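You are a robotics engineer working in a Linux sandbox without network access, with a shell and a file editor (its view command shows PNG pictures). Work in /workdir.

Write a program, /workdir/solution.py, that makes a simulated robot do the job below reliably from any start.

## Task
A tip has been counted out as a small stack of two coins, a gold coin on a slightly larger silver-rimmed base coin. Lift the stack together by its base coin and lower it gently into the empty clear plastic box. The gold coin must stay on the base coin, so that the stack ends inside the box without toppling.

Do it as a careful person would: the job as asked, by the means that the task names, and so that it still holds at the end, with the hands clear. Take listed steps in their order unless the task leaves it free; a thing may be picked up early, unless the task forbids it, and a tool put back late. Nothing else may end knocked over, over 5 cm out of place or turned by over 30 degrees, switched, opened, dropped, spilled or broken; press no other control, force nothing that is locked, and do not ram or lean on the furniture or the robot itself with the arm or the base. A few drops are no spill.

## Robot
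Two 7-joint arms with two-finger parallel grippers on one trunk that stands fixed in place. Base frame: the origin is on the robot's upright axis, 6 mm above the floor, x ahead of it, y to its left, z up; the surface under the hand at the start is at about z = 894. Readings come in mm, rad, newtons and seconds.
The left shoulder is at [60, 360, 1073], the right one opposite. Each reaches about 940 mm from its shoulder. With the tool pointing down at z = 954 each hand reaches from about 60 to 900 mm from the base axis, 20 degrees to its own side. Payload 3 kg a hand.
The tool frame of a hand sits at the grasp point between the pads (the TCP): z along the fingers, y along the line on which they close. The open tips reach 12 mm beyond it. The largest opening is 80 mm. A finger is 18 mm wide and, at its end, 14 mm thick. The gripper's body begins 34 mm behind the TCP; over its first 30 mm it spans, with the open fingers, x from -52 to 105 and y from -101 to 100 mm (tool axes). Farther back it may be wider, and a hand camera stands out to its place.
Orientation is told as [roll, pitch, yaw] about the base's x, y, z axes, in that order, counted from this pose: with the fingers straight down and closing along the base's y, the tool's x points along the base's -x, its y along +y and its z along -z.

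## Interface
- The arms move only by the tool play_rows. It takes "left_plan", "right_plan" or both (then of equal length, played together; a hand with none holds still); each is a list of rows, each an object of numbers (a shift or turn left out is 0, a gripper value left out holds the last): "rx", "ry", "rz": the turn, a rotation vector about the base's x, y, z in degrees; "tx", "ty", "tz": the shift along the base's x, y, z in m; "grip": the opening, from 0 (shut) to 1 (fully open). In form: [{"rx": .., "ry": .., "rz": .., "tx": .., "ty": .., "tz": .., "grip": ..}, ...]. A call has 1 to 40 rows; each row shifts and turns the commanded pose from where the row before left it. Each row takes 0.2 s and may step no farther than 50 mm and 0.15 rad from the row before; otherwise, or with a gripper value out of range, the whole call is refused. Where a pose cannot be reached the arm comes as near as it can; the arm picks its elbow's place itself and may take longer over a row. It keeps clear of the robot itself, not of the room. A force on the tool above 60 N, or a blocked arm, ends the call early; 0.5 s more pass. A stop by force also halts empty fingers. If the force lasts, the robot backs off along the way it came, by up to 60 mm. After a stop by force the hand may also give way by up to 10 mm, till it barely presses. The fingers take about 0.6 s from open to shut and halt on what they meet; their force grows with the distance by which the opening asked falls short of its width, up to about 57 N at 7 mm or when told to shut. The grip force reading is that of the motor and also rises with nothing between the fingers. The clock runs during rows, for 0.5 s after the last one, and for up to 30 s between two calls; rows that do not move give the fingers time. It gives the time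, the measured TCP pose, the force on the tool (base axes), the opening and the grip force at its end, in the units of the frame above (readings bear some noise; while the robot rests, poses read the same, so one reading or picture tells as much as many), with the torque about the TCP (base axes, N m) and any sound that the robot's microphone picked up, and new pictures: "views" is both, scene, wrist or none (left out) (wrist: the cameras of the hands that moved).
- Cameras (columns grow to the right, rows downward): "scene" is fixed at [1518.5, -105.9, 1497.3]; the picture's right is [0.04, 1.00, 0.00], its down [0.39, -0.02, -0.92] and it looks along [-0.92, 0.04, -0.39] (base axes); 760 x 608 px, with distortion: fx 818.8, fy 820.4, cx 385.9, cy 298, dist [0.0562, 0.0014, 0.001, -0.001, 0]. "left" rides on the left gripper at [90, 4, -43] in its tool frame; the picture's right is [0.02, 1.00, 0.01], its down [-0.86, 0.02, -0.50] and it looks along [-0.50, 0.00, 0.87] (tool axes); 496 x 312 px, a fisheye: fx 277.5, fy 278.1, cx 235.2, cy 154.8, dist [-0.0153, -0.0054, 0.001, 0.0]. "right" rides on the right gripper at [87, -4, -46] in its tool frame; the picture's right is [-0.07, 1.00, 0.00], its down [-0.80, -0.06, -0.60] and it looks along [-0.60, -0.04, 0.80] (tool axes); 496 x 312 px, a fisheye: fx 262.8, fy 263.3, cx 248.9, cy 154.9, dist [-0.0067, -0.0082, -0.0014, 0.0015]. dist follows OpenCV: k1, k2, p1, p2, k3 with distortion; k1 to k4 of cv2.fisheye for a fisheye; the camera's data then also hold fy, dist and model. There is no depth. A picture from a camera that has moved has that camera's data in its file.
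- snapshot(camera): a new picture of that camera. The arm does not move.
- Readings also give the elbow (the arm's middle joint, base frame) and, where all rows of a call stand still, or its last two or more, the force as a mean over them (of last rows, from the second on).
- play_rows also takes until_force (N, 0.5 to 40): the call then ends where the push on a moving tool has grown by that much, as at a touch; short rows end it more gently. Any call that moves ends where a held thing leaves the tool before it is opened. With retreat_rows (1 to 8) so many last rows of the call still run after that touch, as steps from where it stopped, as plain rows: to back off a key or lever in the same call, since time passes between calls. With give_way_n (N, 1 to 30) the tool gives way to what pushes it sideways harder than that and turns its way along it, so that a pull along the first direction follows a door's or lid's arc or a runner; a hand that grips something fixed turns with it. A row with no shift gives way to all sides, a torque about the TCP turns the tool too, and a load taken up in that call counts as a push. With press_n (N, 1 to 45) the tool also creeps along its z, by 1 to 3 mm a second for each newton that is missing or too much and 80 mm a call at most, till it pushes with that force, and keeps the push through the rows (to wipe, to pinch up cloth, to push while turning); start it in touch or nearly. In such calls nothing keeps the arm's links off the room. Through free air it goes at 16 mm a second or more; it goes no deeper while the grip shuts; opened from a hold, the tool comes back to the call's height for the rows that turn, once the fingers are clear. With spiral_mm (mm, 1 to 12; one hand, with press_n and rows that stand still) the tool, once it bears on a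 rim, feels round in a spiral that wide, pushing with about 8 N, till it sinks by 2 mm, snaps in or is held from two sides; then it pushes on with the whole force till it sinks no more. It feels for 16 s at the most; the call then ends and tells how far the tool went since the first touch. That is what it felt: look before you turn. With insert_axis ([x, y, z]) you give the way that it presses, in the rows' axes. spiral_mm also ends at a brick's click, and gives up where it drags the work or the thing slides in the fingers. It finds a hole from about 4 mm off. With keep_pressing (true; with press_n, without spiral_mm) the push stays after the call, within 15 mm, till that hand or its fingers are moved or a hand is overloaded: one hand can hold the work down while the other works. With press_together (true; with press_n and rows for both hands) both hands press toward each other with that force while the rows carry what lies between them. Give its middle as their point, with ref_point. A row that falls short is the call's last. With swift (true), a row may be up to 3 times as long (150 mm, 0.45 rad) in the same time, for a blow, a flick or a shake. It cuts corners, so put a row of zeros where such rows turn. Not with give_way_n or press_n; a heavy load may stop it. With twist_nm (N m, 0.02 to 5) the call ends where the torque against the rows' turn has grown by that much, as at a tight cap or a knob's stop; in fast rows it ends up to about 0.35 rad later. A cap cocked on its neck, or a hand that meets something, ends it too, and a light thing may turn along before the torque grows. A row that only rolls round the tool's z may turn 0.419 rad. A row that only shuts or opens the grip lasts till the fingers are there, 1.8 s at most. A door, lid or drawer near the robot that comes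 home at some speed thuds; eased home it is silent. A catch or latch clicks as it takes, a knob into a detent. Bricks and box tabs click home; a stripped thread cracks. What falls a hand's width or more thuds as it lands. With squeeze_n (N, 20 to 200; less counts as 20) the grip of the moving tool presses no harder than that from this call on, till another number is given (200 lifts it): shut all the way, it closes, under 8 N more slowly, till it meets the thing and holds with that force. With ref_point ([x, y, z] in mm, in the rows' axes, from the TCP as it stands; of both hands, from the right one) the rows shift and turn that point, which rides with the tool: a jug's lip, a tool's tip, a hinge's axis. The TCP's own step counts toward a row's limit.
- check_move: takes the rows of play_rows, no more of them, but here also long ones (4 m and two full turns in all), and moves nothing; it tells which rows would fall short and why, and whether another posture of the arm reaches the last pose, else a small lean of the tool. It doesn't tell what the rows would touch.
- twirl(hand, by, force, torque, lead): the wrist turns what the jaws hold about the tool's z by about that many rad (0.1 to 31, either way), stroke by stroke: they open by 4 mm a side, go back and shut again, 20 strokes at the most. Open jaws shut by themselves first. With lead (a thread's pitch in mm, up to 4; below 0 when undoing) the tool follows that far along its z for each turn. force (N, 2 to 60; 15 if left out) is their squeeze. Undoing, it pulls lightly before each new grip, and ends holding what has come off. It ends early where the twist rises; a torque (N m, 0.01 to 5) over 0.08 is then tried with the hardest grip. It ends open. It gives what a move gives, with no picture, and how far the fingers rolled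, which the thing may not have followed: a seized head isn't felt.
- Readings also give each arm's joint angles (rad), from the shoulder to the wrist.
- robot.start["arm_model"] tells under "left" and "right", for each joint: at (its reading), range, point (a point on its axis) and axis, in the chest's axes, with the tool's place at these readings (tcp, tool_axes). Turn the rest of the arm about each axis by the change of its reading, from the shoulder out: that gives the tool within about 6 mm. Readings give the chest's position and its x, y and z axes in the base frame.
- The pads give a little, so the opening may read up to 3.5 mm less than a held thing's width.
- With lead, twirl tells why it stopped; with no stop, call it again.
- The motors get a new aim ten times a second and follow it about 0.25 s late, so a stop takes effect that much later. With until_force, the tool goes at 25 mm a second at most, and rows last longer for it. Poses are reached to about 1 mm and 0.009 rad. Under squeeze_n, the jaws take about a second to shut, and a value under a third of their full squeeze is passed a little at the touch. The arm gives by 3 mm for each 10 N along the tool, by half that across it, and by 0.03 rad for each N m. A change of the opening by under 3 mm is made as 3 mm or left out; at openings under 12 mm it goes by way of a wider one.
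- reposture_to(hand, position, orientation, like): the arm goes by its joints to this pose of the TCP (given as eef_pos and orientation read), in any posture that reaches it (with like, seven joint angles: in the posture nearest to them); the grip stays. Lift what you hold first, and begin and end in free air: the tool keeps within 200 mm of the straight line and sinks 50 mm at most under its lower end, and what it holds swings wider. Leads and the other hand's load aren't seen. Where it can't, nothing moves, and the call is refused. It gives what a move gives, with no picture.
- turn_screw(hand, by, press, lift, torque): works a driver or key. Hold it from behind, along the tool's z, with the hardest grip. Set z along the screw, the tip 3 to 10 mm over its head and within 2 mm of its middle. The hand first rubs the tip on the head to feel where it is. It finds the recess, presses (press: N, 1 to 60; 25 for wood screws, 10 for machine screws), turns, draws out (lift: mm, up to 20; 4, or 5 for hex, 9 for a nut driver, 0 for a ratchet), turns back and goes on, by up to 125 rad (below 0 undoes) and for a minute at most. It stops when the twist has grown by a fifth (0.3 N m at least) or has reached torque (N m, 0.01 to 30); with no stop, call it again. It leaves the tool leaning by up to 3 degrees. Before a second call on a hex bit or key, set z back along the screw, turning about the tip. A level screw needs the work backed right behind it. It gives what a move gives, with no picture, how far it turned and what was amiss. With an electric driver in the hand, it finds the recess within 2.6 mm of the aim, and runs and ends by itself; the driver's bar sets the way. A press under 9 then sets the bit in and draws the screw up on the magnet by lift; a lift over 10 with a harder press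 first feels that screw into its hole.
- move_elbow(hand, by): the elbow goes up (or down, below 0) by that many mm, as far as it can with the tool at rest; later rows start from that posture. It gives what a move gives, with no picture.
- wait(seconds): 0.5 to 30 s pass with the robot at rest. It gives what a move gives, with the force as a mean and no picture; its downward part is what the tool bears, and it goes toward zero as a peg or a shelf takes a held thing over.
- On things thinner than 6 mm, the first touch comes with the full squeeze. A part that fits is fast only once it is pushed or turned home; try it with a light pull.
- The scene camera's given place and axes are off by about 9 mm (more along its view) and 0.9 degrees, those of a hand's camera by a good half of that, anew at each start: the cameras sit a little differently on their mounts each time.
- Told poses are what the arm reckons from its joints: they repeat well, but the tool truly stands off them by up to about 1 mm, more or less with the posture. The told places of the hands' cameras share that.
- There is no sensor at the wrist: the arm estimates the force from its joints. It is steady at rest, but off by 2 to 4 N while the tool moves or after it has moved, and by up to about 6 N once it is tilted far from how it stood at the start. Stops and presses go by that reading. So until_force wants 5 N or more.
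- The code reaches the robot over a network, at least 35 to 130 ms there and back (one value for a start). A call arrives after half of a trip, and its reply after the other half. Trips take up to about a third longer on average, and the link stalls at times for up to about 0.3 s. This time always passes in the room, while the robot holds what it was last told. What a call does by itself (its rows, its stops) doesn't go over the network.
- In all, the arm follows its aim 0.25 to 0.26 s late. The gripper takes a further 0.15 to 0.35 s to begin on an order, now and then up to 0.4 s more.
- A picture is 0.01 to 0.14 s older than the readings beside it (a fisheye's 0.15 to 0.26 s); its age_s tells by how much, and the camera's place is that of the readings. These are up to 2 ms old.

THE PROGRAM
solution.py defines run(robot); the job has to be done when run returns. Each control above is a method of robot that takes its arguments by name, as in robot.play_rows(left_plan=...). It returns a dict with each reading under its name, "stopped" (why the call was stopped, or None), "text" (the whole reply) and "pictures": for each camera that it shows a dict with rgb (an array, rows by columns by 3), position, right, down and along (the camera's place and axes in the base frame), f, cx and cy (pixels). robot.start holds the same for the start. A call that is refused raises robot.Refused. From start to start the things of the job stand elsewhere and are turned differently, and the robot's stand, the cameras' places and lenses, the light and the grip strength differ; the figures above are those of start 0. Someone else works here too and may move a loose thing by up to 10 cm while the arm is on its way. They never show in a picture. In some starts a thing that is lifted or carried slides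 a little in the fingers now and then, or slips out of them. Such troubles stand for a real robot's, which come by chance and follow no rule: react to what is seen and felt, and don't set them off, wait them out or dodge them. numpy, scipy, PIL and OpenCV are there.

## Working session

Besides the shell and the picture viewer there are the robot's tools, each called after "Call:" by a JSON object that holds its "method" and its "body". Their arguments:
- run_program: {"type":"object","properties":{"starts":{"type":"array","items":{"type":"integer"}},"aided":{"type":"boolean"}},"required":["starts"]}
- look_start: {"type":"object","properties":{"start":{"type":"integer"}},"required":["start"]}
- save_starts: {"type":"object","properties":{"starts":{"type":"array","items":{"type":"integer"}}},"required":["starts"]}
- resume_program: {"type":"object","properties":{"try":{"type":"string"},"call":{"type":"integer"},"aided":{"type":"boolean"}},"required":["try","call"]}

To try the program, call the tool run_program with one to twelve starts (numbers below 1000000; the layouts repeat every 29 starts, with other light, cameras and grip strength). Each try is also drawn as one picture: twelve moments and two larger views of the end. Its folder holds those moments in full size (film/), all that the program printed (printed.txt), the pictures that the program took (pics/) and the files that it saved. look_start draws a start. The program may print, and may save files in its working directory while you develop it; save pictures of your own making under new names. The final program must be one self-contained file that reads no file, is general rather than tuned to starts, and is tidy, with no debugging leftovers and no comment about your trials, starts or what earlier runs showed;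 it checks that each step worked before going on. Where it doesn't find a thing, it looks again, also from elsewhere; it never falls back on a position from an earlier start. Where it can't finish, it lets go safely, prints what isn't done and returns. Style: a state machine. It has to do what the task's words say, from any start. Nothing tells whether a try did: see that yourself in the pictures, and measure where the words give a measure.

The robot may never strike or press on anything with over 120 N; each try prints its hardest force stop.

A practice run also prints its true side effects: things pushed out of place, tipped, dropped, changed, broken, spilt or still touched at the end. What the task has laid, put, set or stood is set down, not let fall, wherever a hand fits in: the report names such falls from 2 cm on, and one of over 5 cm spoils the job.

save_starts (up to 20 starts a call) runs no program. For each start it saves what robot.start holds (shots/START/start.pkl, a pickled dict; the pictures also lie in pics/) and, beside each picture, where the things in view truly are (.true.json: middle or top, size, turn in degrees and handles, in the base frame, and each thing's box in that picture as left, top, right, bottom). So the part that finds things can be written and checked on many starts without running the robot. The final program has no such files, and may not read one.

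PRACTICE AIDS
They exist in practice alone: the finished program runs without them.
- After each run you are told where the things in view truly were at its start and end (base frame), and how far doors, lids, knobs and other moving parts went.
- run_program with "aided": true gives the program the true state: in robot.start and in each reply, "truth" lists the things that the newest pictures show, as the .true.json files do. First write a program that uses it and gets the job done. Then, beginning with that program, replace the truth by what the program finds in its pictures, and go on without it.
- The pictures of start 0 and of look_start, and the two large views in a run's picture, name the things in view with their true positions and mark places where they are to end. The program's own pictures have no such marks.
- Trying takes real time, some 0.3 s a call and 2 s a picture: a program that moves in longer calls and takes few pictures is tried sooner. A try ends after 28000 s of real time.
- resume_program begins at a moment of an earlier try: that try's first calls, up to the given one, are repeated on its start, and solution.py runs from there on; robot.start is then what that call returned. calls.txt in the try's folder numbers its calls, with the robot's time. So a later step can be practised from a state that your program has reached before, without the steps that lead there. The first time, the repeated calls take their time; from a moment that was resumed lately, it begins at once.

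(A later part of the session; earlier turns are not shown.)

```bash
cd /workdir && sed -n 1,520p solution.py
```

```text
"""Lift a stack of two coins by its base coin and lower it into the clear box.

The hand camera finds the coins and the box; its mount is calibrated on the coins on the way.
The fingertips feel for the surface under the stack, so that they close on the base coin.
They then go into the box along its diagonal until the hand meets the rim, and open there.

Lengths are in mm and angles in rad, in the robot's base frame.
"""
from collections import Counter, deque
from dataclasses import dataclass
from enum import Enum, auto
from functools import cached_property

import cv2
import numpy as np
from scipy import ndimage
from scipy.optimize import least_squares
from scipy.spatial.transform import Rotation

# The things of the job.
GOLD_RADIUS, GOLD_THICK = 12.1, 2.4
BASE_RADIUS, BASE_THICK = 12.9, 2.2
CORE_RADIUS = 9.2                   # the yellow middle of the base coin
STACK_TOP = 10.5                    # of the stack on its pad, over the counter
BOX_HALF, BOX_HEIGHT, BOX_WALL = 45.0, 88.0, 2.0
SLOT_HALF, SILL_HEIGHT = 20.0, 12.0
ROUGH_COUNTER_Z = 900.0             # until it has been measured

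# The robot.
SHOULDERS = {"left": np.array([60.0, 360.0, 1073.0]), "right": np.array([60.0, -360.0, 1073.0])}
TIP = 12.0                          # the fingertips, under the TCP
PALM = 34.0                         # the hand's body, over the TCP
BODY_PARTS = (((0, 0), (32, 104)), ((0, 0), (52, 18)), ((-70, 0), (55, 30)))  # middles, half sizes
FINGER_CORNERS = np.array([[10, 41], [10, -41], [-10, 41], [-10, -41]])
FIRM_GRIP, LIGHT_GRIP = 55.0, 20.0  # N
GIVE, GIVE_PER_NEWTON = 1.0, 0.018  # by which the opening reads under a held coin's width

# Heights of the TCP over the counter.
SURVEY_HEIGHT = 230.0
TRAVEL_HEIGHT = 135.0
CARRY_HEIGHT = BOX_HEIGHT + TIP + 12.0


# ------------------------------------------------------------------ geometry

def heading(angle):
    return np.stack([np.cos(angle), np.sin(angle)], -1)


def bearing(xy):
    return np.arctan2(xy[..., 1], xy[..., 0])


def at_height(xy, z):
    xy = np.asarray(xy, float)
    return np.concatenate([xy, np.broadcast_to(z, xy.shape[:-1])[..., None]], -1)


def turned(xy, angle):
    c, s = np.cos(angle), np.sin(angle)
    xy = np.asarray(xy, float)
    return np.stack([c * xy[..., 0] - s * xy[..., 1], s * xy[..., 0] + c * xy[..., 1]], -1)


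def wrapped(angle, period):
    return (angle + period / 2) % period - period / 2


def length(vectors):
    return np.linalg.norm(vectors, axis=-1)


def lattice(*axes):
    return np.stack(np.meshgrid(*axes, indexing="ij"), -1)


def square_grid(centre, half, step):
    offsets = np.arange(-half, half + step / 2, step)
    return lattice(centre[0] + offsets, centre[1] + offsets)


def peaks(score, spacing, count):
    """Indices of the highest local maxima of a map."""
    cells = np.argwhere((score == ndimage.maximum_filter(score, spacing)) & (score > 0))
    return [tuple(cell) for cell in cells[np.argsort(-score[tuple(cells.T)])[:count]]]


def blurred(image, sigma):
    return cv2.GaussianBlur(image, (0, 0), sigma)


# ------------------------------------------------------------------- cameras

LINE_TURNS = 16


def log_tones(rgb):
    """Brightness, yellowness and redness, on a log scale so that a shadow keeps the colour."""
    r, g, b = np.moveaxis(np.log(rgb.astype(np.float32) + 12), -1, 0)
    return np.stack([(r + g + b) / 3, (r + g) / 2 - b, r - g], -1)


def thin_lines(rgb):
    """Thin dark or bluish lines on a plain ground: one map per direction, stacked."""
    smooth = blurred(rgb, 0.7)
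    ground = log_tones(cv2.medianBlur(smooth.round().astype(np.uint8), 11))
    detail = log_tones(smooth) - ground
    signal = -detail[..., 0] - 2.0 * detail[..., 1]
    signal = np.maximum(signal, np.maximum(-2.5 * detail[..., 1], 0.5 * detail[..., 0]))
    lit = ground[..., 0] > np.percentile(ground[..., 0], 75) - 1.2
    noise = 1.5 * np.median(np.abs(detail[..., 0] + 2.0 * detail[..., 1])[lit])
    lines = np.clip((signal - noise) / (0.03 + 2 * noise), 0, 1) * lit
    busy = cv2.medianBlur(cv2.convertScaleAbs(detail[..., 0], alpha=1000), 19) / 1000
    plain = 1 / (1 + (np.maximum(busy - noise / 2, 0) / 0.022) ** 4)
    offsets = lattice(*[np.arange(-12, 13)] * 2)[..., ::-1]
    maps = []
    for turn in range(LINE_TURNS):
        along, across = np.moveaxis(turned(offsets, -turn * np.pi / LINE_TURNS), -1, 0)
        core, flank = (np.exp(-along ** 2 / 32 - across ** 2 / (2 * w * w)) for w in (0.8, 5))
        kernel = core / core.sum() - 1.3 * flank / flank.sum()
        maps.append(2 * cv2.filter2D(lines, -1, kernel) * plain)
    return np.vstack(maps).astype(np.float32)


class View:
    """A picture and its camera. `mount` corrects the camera's told place and axes."""

    def __init__(self, picture, mount=None):
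        self.picture = picture
        self.mount = np.zeros(6) if mount is None else mount
        self.rgb = np.asarray(picture["rgb"], np.float32)

    def pose(self, mount=None):
        mount = self.mount if mount is None else mount
        axes = np.array([self.picture[key] for key in ("right", "down", "along")], float)
        origin = np.asarray(self.picture["position"], float) + mount[:3] @ axes
        return origin, Rotation.from_rotvec(mount[3:]).as_matrix() @ axes

    def project(self, points, mount=None):
        p = self.picture
        origin, axes = self.pose(mount)
        x, y, z = np.moveaxis((points - origin) @ axes.T, -1, 0)
        k = np.r_[p.get("dist", []), np.zeros(5)]
        if p.get("model") == "fisheye":
            r = np.hypot(x, y) + 1e-9
            angle = np.minimum(np.arctan2(r, z), 1.6)
            a2 = angle * angle
            gain = angle * (1 + a2 * (k[0] + a2 * (k[1] + a2 * (k[2] + a2 * k[3])))) / r
            u, v = x * gain, y * gain
        else:
            x, y = (np.clip(w / np.maximum(z, 1.0), -2, 2) for w in (x, y))
            r2 = x * x + y * y
            gain = 1 + r2 * (k[0] + r2 * (k[1] + r2 * k[4]))
            u = x * gain + 2 * k[2] * x * y + k[3] * (r2 + 2 * x * x)
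            v = y * gain + 2 * k[3] * x * y + k[2] * (r2 + 2 * y * y)
        return np.stack([p["cx"] + p["f"] * u, p["cy"] + p.get("fy", p["f"]) * v], -1)

    def shows(self, pixels, margin=3):
        size = np.array(self.rgb.shape[1::-1])
        return np.all((pixels > margin) & (pixels < size - 1 - margin), -1)

    @staticmethod
    def sample(image, pixels):
        """The image at a two-dimensional array of pixel places."""
        return cv2.remap(image, pixels.astype(np.float32), None, cv2.INTER_LINEAR,
                         borderMode=cv2.BORDER_REPLICATE)

    @cached_property
    def tones(self):
        return log_tones(self.rgb)

    @cached_property
    def bare(self):
        """1 where the picture is as light and as pale as the counter, else 0."""
        tones = blurred(self.tones, 1.5)
        light = tones[..., 0] > np.percentile(tones[..., 0], 65)
        change = tones - np.median(tones[light], 0)
        pale = (change[..., 0] > -0.6) & (length(change[..., 1:]) < 0.2)
        return cv2.erode(pale.astype(np.float32), np.ones((3, 3)))

    @cached_property
    def line_maps(self):
        return thin_lines(self.rgb)

    def line_strength(self, pixels, directions):
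        """How much the picture looks like a thin line along the given pixel directions."""
        turn = np.round(bearing(directions) * LINE_TURNS / np.pi) % LINE_TURNS
        stacked = pixels.copy()
        stacked[..., 1] += turn * len(self.rgb)
        return self.sample(self.line_maps, stacked) * self.shows(pixels)


class CloseView(View):
    """A view from so near the box that some of its edges are broad lines."""

    @cached_property
    def line_maps(self):
        thin = thin_lines(self.rgb)
        broad = thin_lines(cv2.resize(self.rgb, None, fx=0.5, fy=0.5, interpolation=cv2.INTER_AREA))
        return np.maximum(thin, cv2.resize(broad, thin.shape[::-1]))


def clutter(views, points):
    """Which of the points none of the views looks through on to the bare counter."""
    free = np.zeros(points.shape[:-1], bool)
    for view in views:
        pixels = view.project(points)
        free |= view.shows(pixels) & (view.sample(view.bare, pixels) > 0.5)
    return ~free


# ------------------------------------------------------- finding the clear box

@dataclass
class Box:
    xy: np.ndarray
    yaw: float              # the way that the slotted wall faces
    foot: float
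    score: float = 0.0
    views: tuple = ()       # that it was fitted to

    @property
    def rim(self):
        return self.foot + BOX_HEIGHT

    @property
    def pose(self):
        return np.r_[self.xy, self.yaw, self.foot]

    def shifted(self, shift):
        return Box(self.xy + shift, self.yaw, self.foot)

    def floor(self):
        """A grid of points over the ground that the box stands on."""
        return self.xy + turned(square_grid((0, 0), BOX_HALF + BOX_WALL / 2, 4), self.yaw)

    def distance(self, xy):
        """Distance from the outside of the walls, negative within them."""
        beyond = np.abs(turned(xy - self.xy, -self.yaw)) - (BOX_HALF + BOX_WALL / 2)
        return length(np.maximum(beyond, 0)) + np.minimum(beyond.max(-1), 0)


def box_wireframe():
    """Points on the cut edges of the clear walls, and the edges' directions there."""
    a, s, top, sill = BOX_HALF, SLOT_HALF, BOX_HEIGHT, SILL_HEIGHT
    edges = [((-a, -a, top), (-a, a, top)), ((a, -a, sill), (a, a, sill))]
    for side in (-1, 1):
        y, slot = side * a, side * s
        edges += [((-a, y, top), (a, y, top)), ((a, y, top), (a, slot, top)),
                  ((a, y, sill), (a, y, top)), ((a, slot, sill), (a, slot, top))]
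    points, directions = [], []
    for first, last in np.array(edges):
        span = length(last - first)
        count = int(span / (4 if first[2] == top else 9))
        points += [first + (last - first) * (n + 0.5) / count for n in range(count)]
        directions += [(last - first) / span] * count
    return np.array(points), np.array(directions)


WIRE_POINTS, WIRE_DIRECTIONS = box_wireframe()


def wire_strengths(view, poses):
    """How well each wireframe point lies on a line in the view, for rows of (x, y, yaw, foot)."""
    def pixels(points):
        xy = turned(points[None, :, :2], poses[:, 2:3]) + poses[:, None, :2]
        return view.project(at_height(xy, points[:, 2] + poses[:, 3:4]))

    here = pixels(WIRE_POINTS)
    return view.line_strength(here, pixels(WIRE_POINTS + WIRE_DIRECTIONS) - here)


def box_scores(views, poses):
    return np.mean([wire_strengths(view, poses).mean(1) for view in views], 0)


def shows_box(view, box):
    """Whether the view has lines where this box has its edges, both lengthwise and crosswise."""
    strengths = wire_strengths(view, box.pose[None])[0]
    weaker = min(strengths[np.abs(WIRE_DIRECTIONS[:, axis]) > 0.5].mean() for axis in (0, 1))
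    return strengths.mean() > 0.2 and weaker > 0.1


def best_shift(view, box):
    """The shift of up to about 10 cm with which this box fits the view best."""
    shifts = square_grid((0, 0), 106, 2).reshape(-1, 2)
    return shifts[box_scores([view], box.pose + np.pad(shifts, ((0, 0), (0, 2)))).argmax()]


def refine_box(views, box, step=2.0, free_height=False):
    """Climb to the best wireframe pose near the given one."""
    pose = box.pose
    near = np.arange(-2, 3)
    moves = lattice(near, near, near / 50, [-2, 0, 2] if free_height else [0]).reshape(-1, 4)
    sight = at_height(box.xy, box.rim) - views[0].pose()[0]
    moves[:, :2] += moves[:, 3:] * sight[:2] / min(sight[2], -50)
    while step > 0.4:
        scores = box_scores(views, pose + moves * step)
        pose = pose + moves[scores.argmax()] * step
        step *= 0.6
    return Box(pose[:2], pose[2], pose[3], scores.max(), tuple(views))


def rim_candidates(view, centre, half, rim, count):
    """Places and turns at which four lines at the rim's height make up the box's square."""
    step, turns = 1.5, 22
    grid = square_grid(centre, half + 66, step)
    pixels = view.project(at_height(grid, rim))
    down, across = np.gradient(pixels, axis=(0, 1))
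    size = 2 * int(66 / step) + 1
    sides = []
    for angle in np.arange(2 * turns) * np.pi / (2 * turns):
        strength = view.line_strength(pixels, down * np.cos(angle) + across * np.sin(angle))
        kernel = np.zeros((size, size), np.float32)
        line = np.linspace(-BOX_HALF, BOX_HALF, 120)[:, None] * heading(angle) / step
        np.add.at(kernel, tuple(np.round(line + size // 2).astype(int).T), 1 / 120)
        lines = cv2.filter2D(strength.astype(np.float32), -1, kernel)
        lines = np.sqrt(np.maximum(cv2.dilate(lines, np.ones((3, 3))), 0) + 0.06)
        offset = np.round(heading(angle + np.pi / 2) * BOX_HALF / step).astype(int)
        sides.append(np.roll(lines, offset, (0, 1)) * np.roll(lines, -offset, (0, 1)))
    squares = np.array(sides[:turns]) * np.array(sides[turns:])
    best = squares.max(0) * (np.abs(grid - centre).max(-1) <= half)
    return [(grid[cell], squares[:, cell[0], cell[1]].argmax() * np.pi / (2 * turns))
            for cell in peaks(best, 9, count)]


def find_boxes(view, centre, half, foot, free_height=False, count=8):
    """What might be the box within `half` of `centre`, the likeliest first."""
    boxes = []
    near = np.arange(-2, 3)
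    turns = np.add.outer(np.arange(4) * np.pi / 2, [-0.025, 0, 0.025]).ravel()
    moves = lattice(1.5 * near, 1.5 * near, turns, [0]).reshape(-1, 4)
    for xy, yaw in rim_candidates(view, centre, half, foot + BOX_HEIGHT, count):
        poses = np.r_[xy, yaw, foot] + moves
        x, y, yaw, _ = poses[box_scores([view], poses).argmax()]
        boxes.append(refine_box([view], Box(np.array([x, y]), yaw, foot), free_height=free_height))
    return sorted(boxes, key=lambda box: -box.score)


# --------------------------------------------------------- finding the coins

@dataclass
class Disc:
    """A round yellow patch: the gold coin, or the middle of the base coin."""
    view: View
    place: np.ndarray
    pixel: np.ndarray
    radius: float
    roundness: float        # the share of the outline that lies on the circle
    level: float            # the yellowness at the outline
    glare: bool

    @property
    def xy(self):
        return self.place[:2]

    def may_have_radius(self, radius):
        return -2.6 < self.radius - radius < 1.6


@dataclass
class Coin:
    """A coin's top, as worked out from several sightings."""
    place: np.ndarray
    sightings: list

    @property
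    def xy(self):
        return self.place[:2]

    def outlines(self):
        """The sightings measured anew, at the coin's place and with the corrected camera."""
        discs = [measure_disc(disc.view, self.xy, self.place[2]) for disc in self.sightings]
        return [disc for disc in discs if disc]

    def has_radius(self, radius):
        radii = [disc.radius for disc in self.outlines()]
        return bool(radii) and -1.9 < np.median(radii) - radius < 1.0

    def base_offset(self):
        """From this gold coin to the base coin, if that shows under or beside it; else None."""
        areas, offsets = zip(*map(core_beside, self.outlines()))
        return offsets[np.argmax(areas)] if np.median(areas) > 15 else None


def fit_circle(points, tolerance):
    """Centre, radius and share of points of the circle that most of an outline lies on."""
    def through(chosen):
        a, b, c = np.linalg.lstsq(at_height(2 * chosen, 1.0), (chosen ** 2).sum(1), rcond=None)[0]
        return np.array([a, b]), np.sqrt(max(c + a * a + b * b, 0))

    def near(centre, radius):
        return np.abs(length(points - centre) - radius) < tolerance

    count = len(points)
    triples = [(n + gap * np.arange(3)) % count
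               for gap in (count // 3, count // 5) for n in range(0, count, 2)]
    inliers = max((near(*through(points[triple])) for triple in triples), key=np.sum)
    centre, radius = through(points[inliers])
    return centre, radius, near(centre, radius).mean()


def measure_disc(view, xy, z):
    """The round yellow patch about this place, or None."""
    origin = view.pose()[0]
    slant = (xy - origin[:2]) / (origin[2] - z)
    pixel_size = length(at_height(xy, z) - origin) / view.picture["f"]
    spokes = heading(np.arange(48) * np.pi / 24)
    radii = np.arange(0, 22, 0.2)
    for _ in range(3):
        pixels = view.project(at_height(xy + spokes[:, None] * radii[:, None], z))
        if not view.shows(pixels[:, radii < GOLD_RADIUS], 1).all():
            return None
        brightness, yellow, _ = np.moveaxis(view.sample(view.tones, pixels), -1, 0)
        inside, around = yellow[:, radii < 8], np.median(yellow[:, radii > 17])
        contrast = np.median(inside) - around
        if contrast < 0.12:
            return None
        level = around + contrast / 2
        beyond = (yellow < level) & (radii > 6)
        beyond[:, -1] = True
        reach = radii[beyond.argmax(1)] - np.abs(spokes @ slant) * GOLD_THICK / 2
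        shift, radius, roundness = fit_circle(spokes * reach[:, None], 0.4 + 0.4 * pixel_size)
        if not 7 < radius < 15.5:
            return None
        xy = xy + shift
    shade = np.percentile(view.tones[..., 0], 75) - np.median(brightness[:, radii > 17])
    if roundness < 0.5 or shade > 1.0:
        return None
    glare = np.percentile(yellow[:, radii < radius - 2.5], 3) < around + 0.6 * contrast
    place = at_height(xy, z)
    return Disc(view, place, view.project(place), radius, roundness, level, glare)


def shows_gold(view, place):
    """Whether most of a coin's area here is yellow, even if glare or shade spoil its outline."""
    offsets = square_grid((0, 0), 22, 0.5)
    yellow = view.sample(view.tones, view.project(place + at_height(offsets, 0.0)))[..., 1]
    around = np.median(yellow[length(offsets) > 17])
    return np.mean(yellow[length(offsets) < 11] > around + 0.1) > 0.7


def disc_kernel(radius, size):
    return (length(square_grid((0, 0), size, 1)) <= radius).astype(np.float32)


def find_discs(view, centre, half, z):
    """The coin-sized yellow discs within `half` of `centre`, the roundest first."""
    step = 1.5
    grid = square_grid(centre, half + 20, step)
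    pixels = view.project(at_height(grid, z))
    yellow = view.sample(view.tones, pixels)[..., 1]
    kernel = disc_kernel(8 / step, 6)
    soft = blurred(yellow, 1.5)
    ring = [np.roll(soft, np.round(spoke * 18 / step).astype(int), (0, 1))
            for spoke in heading(np.arange(12) * np.pi / 6)]
    score = cv2.filter2D(yellow, -1, kernel / kernel.sum()) - np.sort(ring, 0)[-4] - 0.1
    score *= view.shows(pixels) & (np.abs(grid - centre).max(-1) <= half)
    discs = []
    for cell in peaks(score, 9, 25):
        disc = measure_disc(view, grid[cell], z)
        if disc and all(length(disc.xy - other.xy) > 8 for other in discs):
            discs.append(disc)
    return sorted(discs, key=lambda disc: -disc.roundness)


def core_beside(gold):
    """What shows of a base coin's yellow middle near the gold disc: its area and its offset."""
    step = 0.5
    offsets = square_grid((0, 0), 56, step)
    pixels = gold.view.project(gold.place + at_height(offsets, 0.0))
    yellow = gold.view.sample(gold.view.tones, pixels)[..., 1]
    votes = np.where(yellow > gold.level, 1.0, -1.0) * (length(offsets) > gold.radius + 1.5)
    area = cv2.filter2D(votes, -1, disc_kernel((CORE_RADIUS - 1.2) / step, 20)) * step ** 2
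    area *= length(offsets) < 45
    return area.max(), offsets[np.unravel_index(area.argmax(), area.shape)]


def triangulate(discs, z, z_spread, mount, mount_spread):
    """The coin's place, the camera's mount error and the worst misfit among the sightings."""
    sizes = [length(d.place - d.view.pose()[0]) / d.view.picture["f"] for d in discs]

    def misfits(guess):
        return np.array([(disc.view.project(guess[:3], guess[3:]) - disc.pixel) * size
                         for disc, size in zip(discs, sizes)])

    def residuals(guess):
        priors = np.r_[(guess[2] - z) / z_spread, (guess[3:] - mount) / mount_spread]
        return np.r_[misfits(guess).ravel() / 0.4, priors]

    fit = least_squares(residuals, np.r_[discs[-1].place, mount], x_scale="jac").x
    return fit[:3], fit[3:], length(misfits(fit)).max()


# ---------------------------------------------------- choosing the hand's turn

YAWS = np.radians(np.arange(-170, 171, 2.0))


def body_gap(points, xy, yaw):
    """The level distance of points from the body of a hand that stands at xy."""
    local = turned(points - xy, -yaw)
    return np.min([length(np.maximum(np.abs(local - middle) - half, 0))
                   for middle, half in BODY_PARTS], 0)


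def crowding(views, xy, z):
    """For each of YAWS, the area (cm^2) of what may stand in the body's way at this height."""
    step = 5.0
    grid = square_grid(xy, 140, step)
    taken = clutter(views, at_height(grid, z))
    past_front_edge = np.logical_or.accumulate(~taken, 0)
    overlap = np.maximum(1 - body_gap(grid[taken & past_front_edge], xy, YAWS[:, None]) / 10, 0)
    return overlap.sum(1) * (step / 10) ** 2


def box_gaps(box, xy):
    """For each of YAWS, the gap between the box and the body of a hand beside it."""
    floor = box.floor()
    walls = np.vstack([floor[0], floor[-1], floor[:, 0], floor[:, -1]])
```

```bash
cd /workdir && sed -n 521,900p solution.py
```

```text
    return body_gap(walls, xy, YAWS[:, None]).min(1)


def finger_gaps(box, xy):
    """For each of YAWS, the gap between the box's walls and the fingers inside it."""
    corners = xy + turned(FINGER_CORNERS, YAWS[:, None])
    return -box.distance(corners).max(1) - BOX_WALL


# --------------------------------------------------------------------- the arms

class Slipped(Exception):
    """A coin has left the fingers."""


class Blocked(Exception):
    """The hand did not get where it was sent."""


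class Load(Enum):
    NOTHING = auto()
    GOLD = auto()
    STACK = auto()


class Hand:
    """One arm, with its tool pointing straight down, and its camera."""

    MOUNT_SPREAD = np.array([6, 6, 6, 0.012, 0.012, 0.012])
    PAUSE = [{"tx": 0.0}] * 2

    def __init__(self, robot, side):
        self.robot, self.side, self.reply = robot, side, robot.start
        self.shoulder = SHOULDERS[side]
        self.load = Load.NOTHING
        self.mount = np.zeros(6)        # shared by all views of this camera
        self.calibrated = False

    def reading(self, name):
        return np.array(self.reply[f"{self.side}_{name}"], float)

    @property
    def xy(self):
        return self.reading("eef_pos")[:2]

    @property
    def z(self):
        return self.reading("eef_pos")[2]

    @property
    def yaw(self):
        return self.reading("orientation")[2]

    @property
    def attitude(self):
        return Rotation.from_euler("xyz", self.reading("orientation"))

    def spare_reach(self, xy, z):
        """How much farther than this place the arm reaches."""
        arm, wrist_out, wrist_up = 706, 88, 210
        reach = np.sqrt(arm ** 2 - (z + wrist_up - self.shoulder[2]) ** 2) + wrist_out
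        return reach - length(xy - self.shoulder[:2])

    def within_reach(self, xy, z):
        outward = (xy - self.shoulder[:2]) / length(xy - self.shoulder[:2])
        return xy + outward * min(self.spare_reach(xy, z) - 15, 0)

    def can_turn(self, xy, yaw):
        """Whether the last joint has the range for this turn at this place."""
        model = self.robot.start["arm_model"][self.side]
        low, high = model["range"][-1]
        joint = np.sign(model["axis"][-1][2]) * (yaw - bearing(xy - self.shoulder[:2]))
        return (low + 0.2 < joint) & (joint < high - 0.2)

    def felt_load(self):
        """What the opening says is between the shut fingers."""
        force = self.reading("grip_force")
        radius = (self.reading("grip_width") + GIVE + GIVE_PER_NEWTON * force) / 2
        if force < 5 or not GOLD_RADIUS - 1 < radius < BASE_RADIUS + 1:
            return Load.NOTHING
        return Load.STACK if radius > GOLD_RADIUS + 0.23 else Load.GOLD

    def play(self, rows, **options):
        for first in range(0, len(rows), 40):
            plan = {f"{self.side}_plan": rows[first:first + 40]}
            self.reply = self.robot.play_rows(**plan, **options)
            if self.load not in (Load.NOTHING, self.felt_load()):
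                self.load = self.felt_load()
                raise Slipped
            if self.reply["stopped"]:
                return

    def rows_through(self, legs):
        """Rows for straight legs (xy, z, yaw, mm a row), which start, bend and end softly."""
        steps, here = [], np.r_[self.xy, self.z, self.yaw]
        for xy, z, yaw, stride in legs:
            change, here = np.r_[xy, z, yaw] - here, np.r_[xy, z, yaw]
            count = int(max(length(change[:3]) / stride, abs(change[3]) / 0.14)) + 1
            steps += [np.r_[change[:3] / 1000, np.degrees(change[3])] / count] * count
        steps = ndimage.convolve1d(np.pad(steps, ((1, 1), (0, 0))), [0.25, 0.5, 0.25], axis=0)
        rows = [dict(zip(("tx", "ty", "tz", "rz"), step)) for step in steps.tolist()]
        if self.load is Load.NOTHING:       # held coins are to stay just as they lay
            lean = np.degrees(turned(self.reading("orientation")[:2], self.yaw))
            rows[0]["rx"], rows[0]["ry"] = (-lean).tolist()
        return rows

    def move(self, xy, z, yaw, above=0.0, stride=40, views="none"):
        """Move through free air, first straight up if the hand is lower than `above`."""
        rise = [(self.xy, above, self.yaw, min(stride, 33))] if self.z < above - 3 else []
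        settle = self.PAUSE[:1] if views != "none" else []
        self.play(self.rows_through(rise + [(xy, z, yaw, stride)]) + settle, views=views)
        if length(at_height(xy, z) - self.reading("eef_pos")) > 6 or abs(yaw - self.yaw) > 0.06:
            raise Blocked

    def sink_to(self, xy, z):
        """Go down through what should be free air. A real obstacle stops a second try too."""
        for stride in (5, 2):
            self.play(self.rows_through([(xy, z, self.yaw, stride)]), until_force=6)
            if not self.reply["stopped"]:
                return
        raise Blocked

    def touch_down(self, xy, z, doubt):
        """Go down over xy, creeping at last, to a touch that is due within `doubt` of z.

        The force reading can feign a touch, so an early one counts only if it repeats.
        """
        last_stop = np.inf
        for _ in range(5):
            legs = [(xy, min(self.z, z + doubt), self.yaw, 5), (xy, z - doubt - 5, self.yaw, 1)]
            self.play(self.rows_through(legs), until_force=5)
            repeated, last_stop = last_stop - self.z < 0.8, self.z
            if not self.reply["stopped"] or (repeated and self.z > z + doubt + 5):
                break
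            if repeated or (self.load is not Load.NOTHING and self.z < z + 1.5):
                return
        raise Blocked

    def tip(self, toward):
        """Lean the tool this way and back, slowly through the slopes at which coins slide."""
        upright, axis = self.attitude, at_height(turned(toward, np.pi / 2), 0.0)
        for angle, count in ((0.15, 4), (0.45, 50), (0.85, 10), (0.0, 10)):
            turn = Rotation.from_rotvec(angle * axis) * upright * self.attitude.inv()
            row = dict(zip(("rx", "ry", "rz"), (turn.as_rotvec(degrees=True) / count).tolist()))
            self.play([row] * count)

    def look(self, kind=View):
        if self.reply is self.robot.start or not self.reply.get("pictures"):
            self.play(self.PAUSE, views="wrist")
        return kind(self.reply["pictures"][self.side], self.mount)

    def shut(self, force):
        self.play([{"grip": 0.0}] + self.PAUSE, squeeze_n=force)
        self.load = self.felt_load()

    def pinch(self):
        """Shut on a thin wall without a jolt."""
        self.play([{"grip": width / 80} for width in range(20, -1, -4)], squeeze_n=LIGHT_GRIP)
        self.shut(FIRM_GRIP)

    def open(self, width):
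        self.load = Load.NOTHING
        self.play(self.PAUSE + [{"grip": width / 80}] + self.PAUSE, squeeze_n=LIGHT_GRIP)

    def park(self):
        place = self.shoulder + (320, self.shoulder[1] / 3, 180)
        self.move(place[:2], place[2], 0.0)

    def locate(self, sightings, z, z_spread=8.0):
        """The coin that these sightings agree on, or None. Corrects the camera's mount."""
        prior = self.mount if self.calibrated else np.zeros(6)
        spread = self.MOUNT_SPREAD * (0.03 if self.calibrated else 1)
        place, mount, misfit = triangulate(sightings, z, z_spread, prior, spread)
        if misfit > 1.5 or abs(place[2] - z) > 25 or length(mount / self.MOUNT_SPREAD) > 5:
            return None
        self.mount[:] = mount
        return Coin(place, sightings)


# ------------------------------------------------------------ the state machine

class State(Enum):
    SURVEY = auto()
    DECIDE = auto()
    FIND_GOLD = auto()
    FIND_BOX = auto()
    APPROACH = auto()
    GRIP = auto()
    LIFT = auto()
    CARRY = auto()
    HOVER = auto()
    LOWER = auto()
    RELEASE = auto()
    FINISH = auto()
    # for when something has slipped or been moved
    AFTER_SLIP = auto()
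    AFTER_BLOCK = auto()
    GLANCE_FOR_BASE = auto()
    FIND_BASE = auto()
    RESTACK = auto()
    PUT_BACK = auto()
    HAND_OVER = auto()
    MAKE_ROOM = auto()
    RETURN_BOX = auto()
    TIP_BOX = auto()
    GIVE_UP = auto()
    END = auto()


class Job:
    """Each state is the method of its name, which returns the next state."""

    MAX_VISITS = 20
    SEARCH_SPOTS = [np.array([x, y], float) for x in (680, 540) for y in (0, 220, -220)]
    # The hand's turns and heights for a close look at a coin.
    COIN_LOOKS = ((0.7, 190), (-0.7, 135), (0.8, 135), (0.0, 135), (1.3, 150), (-1.3, 150),
                  (0.35, 170), (-0.35, 170), (1.8, 135), (-1.8, 135), (2.3, 150), (-2.3, 150))

    def __init__(self, robot):
        self.robot = robot
        self.hands = [Hand(robot, side) for side in SHOULDERS]
        self.hand = None
        self.counter = ROUGH_COUNTER_Z
        self.views = deque(maxlen=10)       # the latest views from above
        self.gold = self.base = self.box = self.last_box = None
        self.coin_hints, self.box_hints = [], []
        self.aim = None                     # where the fingers go down next
        self.pick_up = None                 # the hand's place and turn at its last grip
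        self.tried_yaws = []                # since the last grip that found a coin
        self.apart = False                  # the gold coin is not on the base coin
        self.base_last_seen = None
        self.shaken = False                 # the coins may lie off each other's centre
        self.cross_yaw = None               # the turn for the second of two centring grips
        self.box_confirmed = self.box_rechecked = self.box_tipped = False
        self.box_slid = np.zeros(2)         # how far the hand has moved the box
        self.problem = None

    def run(self):
        state, visits = State.SURVEY, Counter()
        while state is not State.END and visits[State.GIVE_UP] < 3:
            if visits[state] >= self.MAX_VISITS and state is not State.DECIDE:
                state = self.fail(f"the step {state.name} came up too often")
            visits[state] += 1
            try:
                state = getattr(self, state.name.lower())()
            except Slipped:
                state = State.GIVE_UP if self.problem else State.AFTER_SLIP
            except (Blocked, self.robot.Refused):
                state = State.GIVE_UP if self.problem else State.AFTER_BLOCK
        if self.problem:
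            print(f"Not done: the coins are not seen stacked in the box; {self.problem}.")
        else:
            print("Done: the coins lie stacked in the box.")

    # The plain way

    def survey(self):
        """Guess from the first pictures where things are, and take the hand that reaches them."""
        pictures = self.robot.start["pictures"]
        self.views.extend(View(pictures[hand.side], hand.mount) for hand in self.hands)
        views = [*self.views, View(pictures["scene"])]
        ahead, half = np.array([600.0, 0.0]), 330
        discs = [[(disc.xy, disc.roundness ** 4)
                  for disc in find_discs(view, ahead, half, self.counter + STACK_TOP)]
                 for view in views]
        boxes = [[(box.xy, box.score ** 3)
                  for box in find_boxes(view, ahead, half, self.counter, free_height=True)]
                 for view in views]
        self.coin_hints, self.box_hints = self.best_agreed(discs), self.best_agreed(boxes)
        self.take_hand(self.best_hand(self.coin_hints + self.box_hints or [ahead]))
        return State.DECIDE

    def decide(self):
        """Choose the next step by what the hand holds and what is known."""
        load = self.hand.load
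        if load is Load.NOTHING and not self.gold:
            return State.FIND_GOLD
        if self.apart and not self.base:
            return State.GLANCE_FOR_BASE if load is Load.GOLD else State.FIND_BASE
        if not self.box:
            return State.FIND_BOX
        if load is Load.NOTHING:
            return self.decide_pick_up()
        goal = self.base if self.apart else self.box
        if self.spare_reach(self.hand, goal.xy) < 0:
            return State.HAND_OVER
        return State.CARRY if self.box.distance(goal.xy) < 0 else State.RESTACK

    def decide_pick_up(self):
        if self.box.distance(self.gold.xy) < 0:
            leaning = self.apart and length(self.base.xy - self.gold.xy) < 2 * GOLD_RADIUS
            if leaning and not self.box_tipped:
                return State.TIP_BOX
            return State.RETURN_BOX if length(self.box_slid) > 30 else State.FINISH
        goal = self.base if self.apart else self.box
        for places in ([self.gold.xy, goal.xy], [self.gold.xy]):
            if self.spare_reach(self.hand, places) > 0:
                return State.MAKE_ROOM if self.hemmed_in() else State.APPROACH
            if self.spare_reach(self.best_hand(places), places) > 0:
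                self.take_hand(self.best_hand(places))
                return self.look_again(self.gold.xy)
        return self.fail("they are out of reach")

    def find_gold(self):
        self.gold, self.box = self.search_coin(GOLD_RADIUS), None
        if not self.gold:
            return self.fail("the gold coin can't be found")
        if self.pick_up is None:
            self.counter = self.gold.place[2] - STACK_TOP
        offset = self.gold.base_offset()
        if offset is not None:
            self.apart = length(offset) > BASE_RADIUS
            self.base = Coin(at_height(self.gold.xy + offset, self.gold.place[2] - 1), [])
        return State.DECIDE

    def find_box(self):
        """Take for the box only what shows as one from two sides."""
        for spot in self.box_hints + self.SEARCH_SPOTS:
            first = self.look_from(spot, 200, -0.4)
            guesses = find_boxes(first, spot, 180, self.counter, free_height=True)
            for guess in [guess for guess in guesses if shows_box(first, guess)][:2]:
                views = [self.look_from(guess.xy, 170, 0.4), first]
                options = find_boxes(views[0], guess.xy, 120, guess.foot)[:2] + [guess]
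                box = max((refine_box(views, option, free_height=True) for option in options),
                          key=lambda option: option.score)
                if box.score > 0.3 and all(shows_box(view, box) for view in views):
                    self.note_box(box)
                    return State.DECIDE
        return self.fail("the box can't be found")

    def approach(self):
        """Bring the open fingers down over the gold coin, checking that it is still there."""
        hand = self.hand
        shift, yaw = self.way_to_grip()
        self.tried_yaws.append(yaw)
        self.travel(self.gold.xy + shift, TRAVEL_HEIGHT, yaw)
        hand.open(40 + 2 * length(shift))
        for height in (TRAVEL_HEIGHT - STACK_TOP, 65, 26):
            hand.sink_to(self.gold.xy + shift, self.gold.place[2] + height)
            view = hand.look()
            disc = measure_disc(view, self.gold.xy, self.gold.place[2])
            if disc and length(disc.xy - self.gold.xy) > 6:
                return self.look_again(disc.xy)
            if disc and not disc.glare and disc.roundness > 0.8:
                self.gold = hand.locate(self.gold.sightings + [disc], disc.place[2]) or self.gold
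        self.aim = self.gold.xy + shift
        still_there = disc or shows_gold(view, self.gold.place)
        return State.GRIP if still_there else self.look_again(self.aim)

    def grip(self):
        """Shut the fingers with their tips on the surface; the opening tells what they hold."""
        hand = self.hand
        top = self.gold.place[2]
        due = top - GOLD_THICK - BASE_THICK + TIP
        hand.touch_down(self.aim, due, doubt=12)
        self.pick_up, error = (hand.xy, hand.z, hand.yaw), hand.z - due
        hand.shut(FIRM_GRIP)
        if hand.load is Load.STACK and not hand.calibrated:
            hand.calibrated = bool(hand.locate(self.gold.sightings, top + error, z_spread=0.3))
            self.note_box(refine_box(self.box.views, self.box, free_height=True))
        if hand.load is not Load.NOTHING:
            as_expected = self.apart == (hand.load is Load.GOLD)
            self.apart = hand.load is Load.GOLD
            self.tried_yaws, self.cross_yaw, self.box_rechecked = [], None, False
            if self.shaken and not self.apart:
                self.shaken, self.cross_yaw = False, hand.yaw + np.pi / 2
            elif as_expected:
                return State.LIFT
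        hand.open(40)
        return self.look_again(hand.xy)

    def lift(self):
        self.travel(self.hand.xy, CARRY_HEIGHT, self.hand.yaw)
        return State.DECIDE

    def carry(self):
        """Stop short of the box, so that only a load that is still whole goes over it."""
        hand = self.hand
        aim, yaw = self.way_into_box()
        share = np.mean(self.box.distance(np.linspace(hand.xy, aim)) > 30)
```

```bash
cd /workdir && sed -n 901,1274p solution.py
```

```text
        if share > 0.2:
            self.travel(hand.xy + share * (aim - hand.xy), CARRY_HEIGHT, yaw)
        return State.HOVER

    def hover(self):
        """Hold the load over the box, and check that the box still stands there."""
        self.box_confirmed = False
        self.aim, yaw = self.way_into_box()
        self.travel(self.aim, CARRY_HEIGHT, yaw, views="wrist")
        view = self.hand.look(CloseView)
        seen = refine_box([view], self.box.shifted(best_shift(view, self.box)), step=0.8)
        if length(seen.xy - self.box.xy) < 7 and seen.score > 0.15:
            views = [view, *self.box.views[-2:]]
            self.box = refine_box(views, self.box, step=0.8, free_height=True)
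            self.box_confirmed = True
        elif shows_box(view, seen):
            self.note_box(seen)
            return self.look_again()
        elif not self.box_rechecked:
            self.box, self.box_rechecked = None, True
            return self.look_again()
        if self.apart:
            self.base = self.base_in_box(view) or self.base
        self.aim, yaw = self.way_into_box()
        if abs(yaw - self.hand.yaw) > 0.06 or length(self.aim - self.hand.xy) > 4:
            self.travel(self.aim, CARRY_HEIGHT, yaw)
        return State.LOWER

    def lower(self):
        """Go down into the box until the hand's body meets the rim."""
        hand, deepest = self.hand, self.box.rim - PALM
        if self.box_confirmed:
            hand.move(self.aim, deepest + 6, hand.yaw, stride=10)
        hand.touch_down(self.aim, deepest, doubt=3)
        return State.RELEASE

    def release(self):
        self.hand.open(30)
        self.apart = False
        return self.look_again(self.hand.xy)

    def finish(self):
        if self.apart:
            return self.fail("the gold coin lies in it, but not on the base coin")
        self.withdraw()
        return State.END

    # Recoveries

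    def after_slip(self):
        """Take the coins to be apart until a look shows otherwise."""
        self.shaken = self.apart = True
        return self.look_again(self.hand.xy)

    def after_block(self):
        self.box = None
        return self.look_again()

    def glance_for_base(self):
        """Unless the base coin shows in the box, free the hand for a search."""
        hand = self.hand
        self.base = self.box and self.base_in_box(hand.look())
        if not self.base:
            return State.PUT_BACK
        self.aim = self.base.xy
        fits = np.interp(hand.yaw, YAWS, finger_gaps(self.box, self.aim)) > 2
        return State.LOWER if fits and hand.z < self.box.rim else State.DECIDE

    def find_base(self):
        """A base coin that shows nowhere may be under the gold coin after all."""
        self.base = self.search_coin(CORE_RADIUS, not_at=self.gold.xy)
        if self.base:
            self.base_last_seen = self.base.xy
        elif self.base_last_seen is None or length(self.base_last_seen - self.gold.xy) < 20:
            self.apart = False
        else:
            return self.fail("the base coin can't be found")
        return State.DECIDE

    def restack(self):
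        """Lay the gold coin back on the base coin."""
        yaw = self.yaw_beside_box(self.base.xy)
        if yaw is None:
            return State.PUT_BACK
        self.travel(self.base.xy, CARRY_HEIGHT, yaw, views="wrist")
        base = self.spot_base(self.hand.look(), self.base.xy, 15, self.base.place[2]) or self.base
        self.set_down(base.xy, base.place[2] + TIP)
        self.shaken, self.apart, self.base_last_seen = True, False, None
        return self.look_again(base.xy)

    def put_back(self):
        """Free the hand by laying its load down where it was picked up."""
        xy, z, yaw = self.pick_up
        self.travel(xy, CARRY_HEIGHT, yaw)
        self.set_down(xy, z)
        return self.look_again(xy)

    def hand_over(self):
        """Lay the load down on a bare spot that both hands reach."""
        grid = square_grid((560, 0), 150, 5)
        bare = ndimage.distance_transform_edt(
            ~clutter(self.views, at_height(grid, self.counter)), sampling=5)
        reach = [hand.spare_reach(grid, self.counter + TRAVEL_HEIGHT) for hand in self.hands]
        from_pick_up = length(grid - self.pick_up[0])
        off_pad_edge = np.maximum(40 - from_pick_up, from_pick_up - 105)
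        room = np.min([bare - 40, self.box.distance(grid) - 70, off_pad_edge, *reach], 0)
        xy = grid[np.unravel_index(room.argmax(), room.shape)]
        yaw = self.yaw_beside_box(xy)
        if room.max() < 0 or yaw is None or not self.reachable(self.box.xy):
            return self.fail("the box is out of reach")
        self.travel(xy, CARRY_HEIGHT, yaw)
        self.set_down(xy, self.counter + TIP + 3)
        return self.look_again(xy)

    def make_room(self):
        """Slide the box away from a coin that has fallen too near it for the hand."""
        box, xy = self.box, self.hemmed_in().xy
        coins = np.array([coin.xy for coin in (self.gold, self.base)
                          if coin and box.distance(coin.xy) > 0])
        kept_off = np.minimum(box.distance(coins), BASE_RADIUS + 8) - 0.5
        turn_costs = self.turn_costs(xy)

        def cost(shift):
            way = [box.shifted(shift * share) for share in (0.1, 0.3, 0.6, 1)]
            if (any((step.distance(coins) < kept_off).any() for step in way)
                    or self.spare_reach(self.hand, way[-1].xy) < 0):
                return np.inf
            ground = clutter(self.views, at_height(way[-1].floor(), box.foot)).mean()
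            best_turn = np.min(turn_costs[box_gaps(way[-1], xy) > 12], initial=np.inf)
            return best_turn + length(shift) / 30 + 60 * ground

        shift = min((distance * way for distance in (25, 45, 65, 85, 110)
                     for way in heading(np.arange(24) * np.pi / 12)), key=cost)
        if cost(shift) == np.inf:
            return self.fail("a coin lies too near the box for the hand")
        self.slide_box(shift)
        return self.look_again(self.gold.xy)

    def return_box(self):
        self.slide_box(-self.box_slid)
        return self.look_again(self.box_hints[0])

    def tip_box(self):
        """Let the coins slide into a corner, base coin first: a leaning gold coin mounts it."""
        hand = self.hand
        corners = heading(self.box.yaw + np.arange(0.5, 4) * np.pi / 2)
        downhill = corners[np.argmax(corners @ (self.base.xy - self.gold.xy))]
        self.take_box()
        self.box_tipped, self.apart = True, False
        xy, low, high, yaw = hand.xy, hand.z, hand.z + 80, hand.yaw
        wrist_swing = 160 * downhill
        spot = hand.within_reach(xy + wrist_swing, high) - wrist_swing
        try:
            hand.move(spot, high, yaw, above=high, stride=15)
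            hand.tip(downhill)
        finally:
            hand.play(hand.rows_through([(xy, high, yaw, 5), (xy, low, yaw, 5)]), until_force=15)
            hand.open(24)
        return self.look_again(self.box.xy + BOX_HALF * downhill)

    def give_up(self):
        if self.hand.load is not Load.NOTHING:
            self.put_back()
        self.withdraw()
        return State.END

    # What is known

    def fail(self, problem):
        self.problem = problem
        return State.GIVE_UP

    def note_box(self, box):
        self.box = self.last_box = box
        self.box_hints, self.counter = [box.xy], box.foot

    def hint_at(self, xy):
        """Make this the first place to look for a coin."""
        self.coin_hints = [xy] + [old for old in self.coin_hints if length(old - xy) > 80][:1]

    def look_again(self, xy=None):
        if xy is not None:
            self.hint_at(xy)
        self.gold = self.base = None
        return State.DECIDE

    def spare_reach(self, hand, places):
        return np.min(hand.spare_reach(np.array(places), self.counter + TRAVEL_HEIGHT))

    def best_hand(self, places):
        return max(self.hands, key=lambda hand: self.spare_reach(hand, places))

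    def reachable(self, xy, slack=0):
        return self.spare_reach(self.best_hand(xy), xy) > -slack

    def best_agreed(self, finds):
        """From each view's (place, weight) pairs, a list of the place that they back the most."""
        def backing(xy):
            return sum(max((weight / (1 + (length(xy - place) / 50) ** 2)
                            for place, weight in found), default=0) for found in finds)

        places = [xy for found in finds for xy, _ in found if self.reachable(xy, slack=40)]
        return sorted(places, key=backing)[-1:]

    def hemmed_in(self):
        """A coin so close beside the box that the hand can't get down to it, or None."""
        coins = [self.gold, self.base] if self.apart else [self.gold]
        return next((coin for coin in coins if self.box.distance(coin.xy) > 0
                     and self.yaw_beside_box(coin.xy) is None), None)

    def veiled(self, xy, yaw):
        """Whether a hand over this place, turned so, would see it through the box."""
        sight_line = xy - np.linspace(0, 50, 6)[:, None] * heading(yaw)
        distances = self.last_box.distance(sight_line) if self.last_box else [0]
        return distances[0] > 0 and min(distances[1:]) < GOLD_RADIUS

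    # Looking

    def look_from(self, xy, height, yaw):
        self.travel(self.hand.within_reach(xy, self.counter + height), height, yaw, views="wrist")
        self.views.append(self.hand.look())
        return self.views[-1]

    def search_coin(self, radius, not_at=None):
        """Look from one place after another for the coin with a yellow disc of this radius."""
        hinted = [(spot, yaw) for yaw in (0.0, 0.8) for spot in self.coin_hints]
        for spot, yaw in hinted + [(spot, -0.3) for spot in self.SEARCH_SPOTS]:
            view = self.look_from(spot, SURVEY_HEIGHT, yaw)
            discs = [disc for disc in find_discs(view, spot, 220, self.counter + STACK_TOP - 2)
                     if disc.may_have_radius(radius) and self.reachable(disc.xy, slack=40)
                     and (not_at is None or length(disc.xy - not_at) > GOLD_RADIUS)]
            discs.sort(key=lambda disc: length(disc.xy - spot) / 400 - disc.roundness)
            for disc in discs[:2]:
                coin = self.examine(disc, radius)
                if coin and coin.has_radius(radius):
                    self.hint_at(coin.xy)
                    return coin
        return None

    def examine(self, first, radius):
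        """Look at a disc from several sides: the coin that it is, or None."""
        hand = self.hand
        needed, half = (3, 12) if hand.calibrated else (4, 35)
        sightings, place, misses = [] if first.glare else [first], first.place, 0
        for yaw, height in sorted(self.COIN_LOOKS, key=lambda look: self.veiled(first.xy, look[0])):
            if misses > len(sightings) + 1 or not hand.can_turn(place[:2], yaw):
                continue
            discs = find_discs(self.look_from(place[:2], height, yaw), place[:2], half, place[2])
            disc = min((disc for disc in discs if disc.may_have_radius(radius)),
                       key=lambda disc: length(disc.place - place), default=None)
            if disc is None or disc.glare:
                misses += 0.5 if disc else 1
                continue
            sightings.append(disc)
            coin = hand.locate(sightings, first.place[2])
            if coin is None or len(sightings) == needed:
                return coin
            place = coin.place
        return None

    def base_in_box(self, view):
        base = self.spot_base(view, self.box.xy, BOX_HALF, self.box.foot + BOX_WALL + BASE_THICK)
        return base if base and self.box.distance(base.xy) < 0 else None

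    def spot_base(self, view, xy, half, z):
        """The base coin as one view shows it, or None."""
        for disc in find_discs(view, xy, half, z):
            coin = Coin(disc.place, [disc])
            if disc.roundness > 0.75 and coin.has_radius(CORE_RADIUS):
                self.base_last_seen = coin.xy
                self.hint_at(coin.xy)
                return coin
        return None

    # Moving

    def take_hand(self, hand):
        if self.hand:
            self.withdraw()
        self.hand = hand
        next(other for other in self.hands if other is not hand).park()

    def travel(self, xy, height, yaw, views="none"):
        self.hand.move(xy, self.counter + height, yaw, self.counter + CARRY_HEIGHT, views=views)

    def withdraw(self):
        xy = self.hand.within_reach(self.hand.xy, self.counter + SURVEY_HEIGHT)
        self.travel(xy, SURVEY_HEIGHT, 0.0)

    def set_down(self, xy, z):
        """Lower the load until it rests, with the TCP at about z, and let go of it."""
        self.hand.touch_down(xy, z, doubt=7)
        self.hand.open(36)

    def take_box(self):
        """Take the box by the nearest of its whole walls."""
        hand, box = self.hand, self.box
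        walls = box.xy + BOX_HALF * heading(box.yaw + np.arange(1, 4) * np.pi / 2)
        wall = max(walls, key=lambda xy: self.spare_reach(hand, xy))
        yaws = wrapped(bearing(wall - box.xy) + np.array([-0.5, 0.5]) * np.pi, 2 * np.pi)
        self.travel(wall, TRAVEL_HEIGHT, min(yaws[hand.can_turn(wall, yaws)], key=abs))
        hand.open(24)
        hand.sink_to(wall, box.rim - 12)
        hand.pinch()
        if hand.reading("grip_width") < BOX_WALL / 4:
            hand.open(24)
            raise Blocked

    def slide_box(self, shift):
        hand, box = self.hand, self.box
        self.take_box()
        start = hand.xy
        try:
            hand.move(start + shift, hand.z, hand.yaw, stride=6)
        finally:
            self.note_box(box.shifted(hand.xy - start))
            self.box, self.box_slid = None, self.box_slid + hand.xy - start
            hand.open(24)

    def turn_costs(self, xy):
        """For each of YAWS, how ill it suits a hand that goes down to the counter here."""
        costs = np.abs(YAWS) + sum(weight * crowding(self.views, xy, self.counter + height)
                                   for height, weight in ((TIP + PALM, 0.5), (80, 0.1)))
        return np.where(self.hand.can_turn(xy, YAWS), costs, np.inf)

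    def yaw_beside_box(self, xy, wishes=0.0):
        """The turn at which the hand best gets down to the counter here, or None."""
        gaps = box_gaps(self.box, xy)
        costs = self.turn_costs(xy) + np.where(gaps > 5, np.maximum(20 - gaps, 0) / 2, np.inf)
        costs += wishes + sum(3 * np.cos(YAWS - yaw) ** 2 for yaw in self.tried_yaws)
        return YAWS[costs.argmin()] if costs.min() < np.inf else None

    def way_to_grip(self):
        """The fingers' shift from the gold coin's middle, and their turn.

        A turn of the hand tilts its load a little, and coins that land tilted jump apart.
        So the best turn is one at which the fingers also fit into the box.
        """
        shift, wanted_yaw, weight = np.zeros(2), self.cross_yaw, 3
        if self.base and length(self.base.xy - self.gold.xy) < 55:
            offset, weight = self.base.xy - self.gold.xy, 12
            if self.apart:      # keep the fingers off the base coin
                wanted_yaw = bearing(offset)
            else:               # let them push the coins into line
                shift, wanted_yaw, self.shaken = offset / 2, bearing(offset) + np.pi / 2, True
        wishes = 3.5 * (self.room_in_box()[1] > 0.35)
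        if wanted_yaw is not None:
            wishes += weight * np.abs(wrapped(YAWS - wanted_yaw, np.pi))
        return shift, self.yaw_beside_box(self.gold.xy, wishes)

    def room_in_box(self):
        """The place for the fingers, and for each of YAWS how far from the best fit they are.

        The place is the box's middle, or as nearly as can be over a base coin that lies in it.
        """
        box = self.box
        over_base = self.apart and box.distance(self.base.xy) < 0
        for aim in np.linspace(self.base.xy if over_base else box.xy, box.xy, 20):
            gaps = np.where(self.hand.can_turn(aim, YAWS), finger_gaps(box, aim), -BOX_HALF)
            if gaps.max() > 2:
                break
        return aim, 1 - gaps / gaps.max() + crowding(self.views, aim, box.rim - 10) / 100

    def way_into_box(self):
        """The place and turn for the fingers. If they fit as they are, they are not turned."""
        aim, misfit = self.room_in_box()
        yaw = self.hand.yaw
        if np.interp(yaw, YAWS, misfit) > 0.5:
            yaw = YAWS[(30 * misfit + np.abs(YAWS - yaw)).argmin()]
        return aim, yaw


def run(robot):
    Job(robot).run()
```

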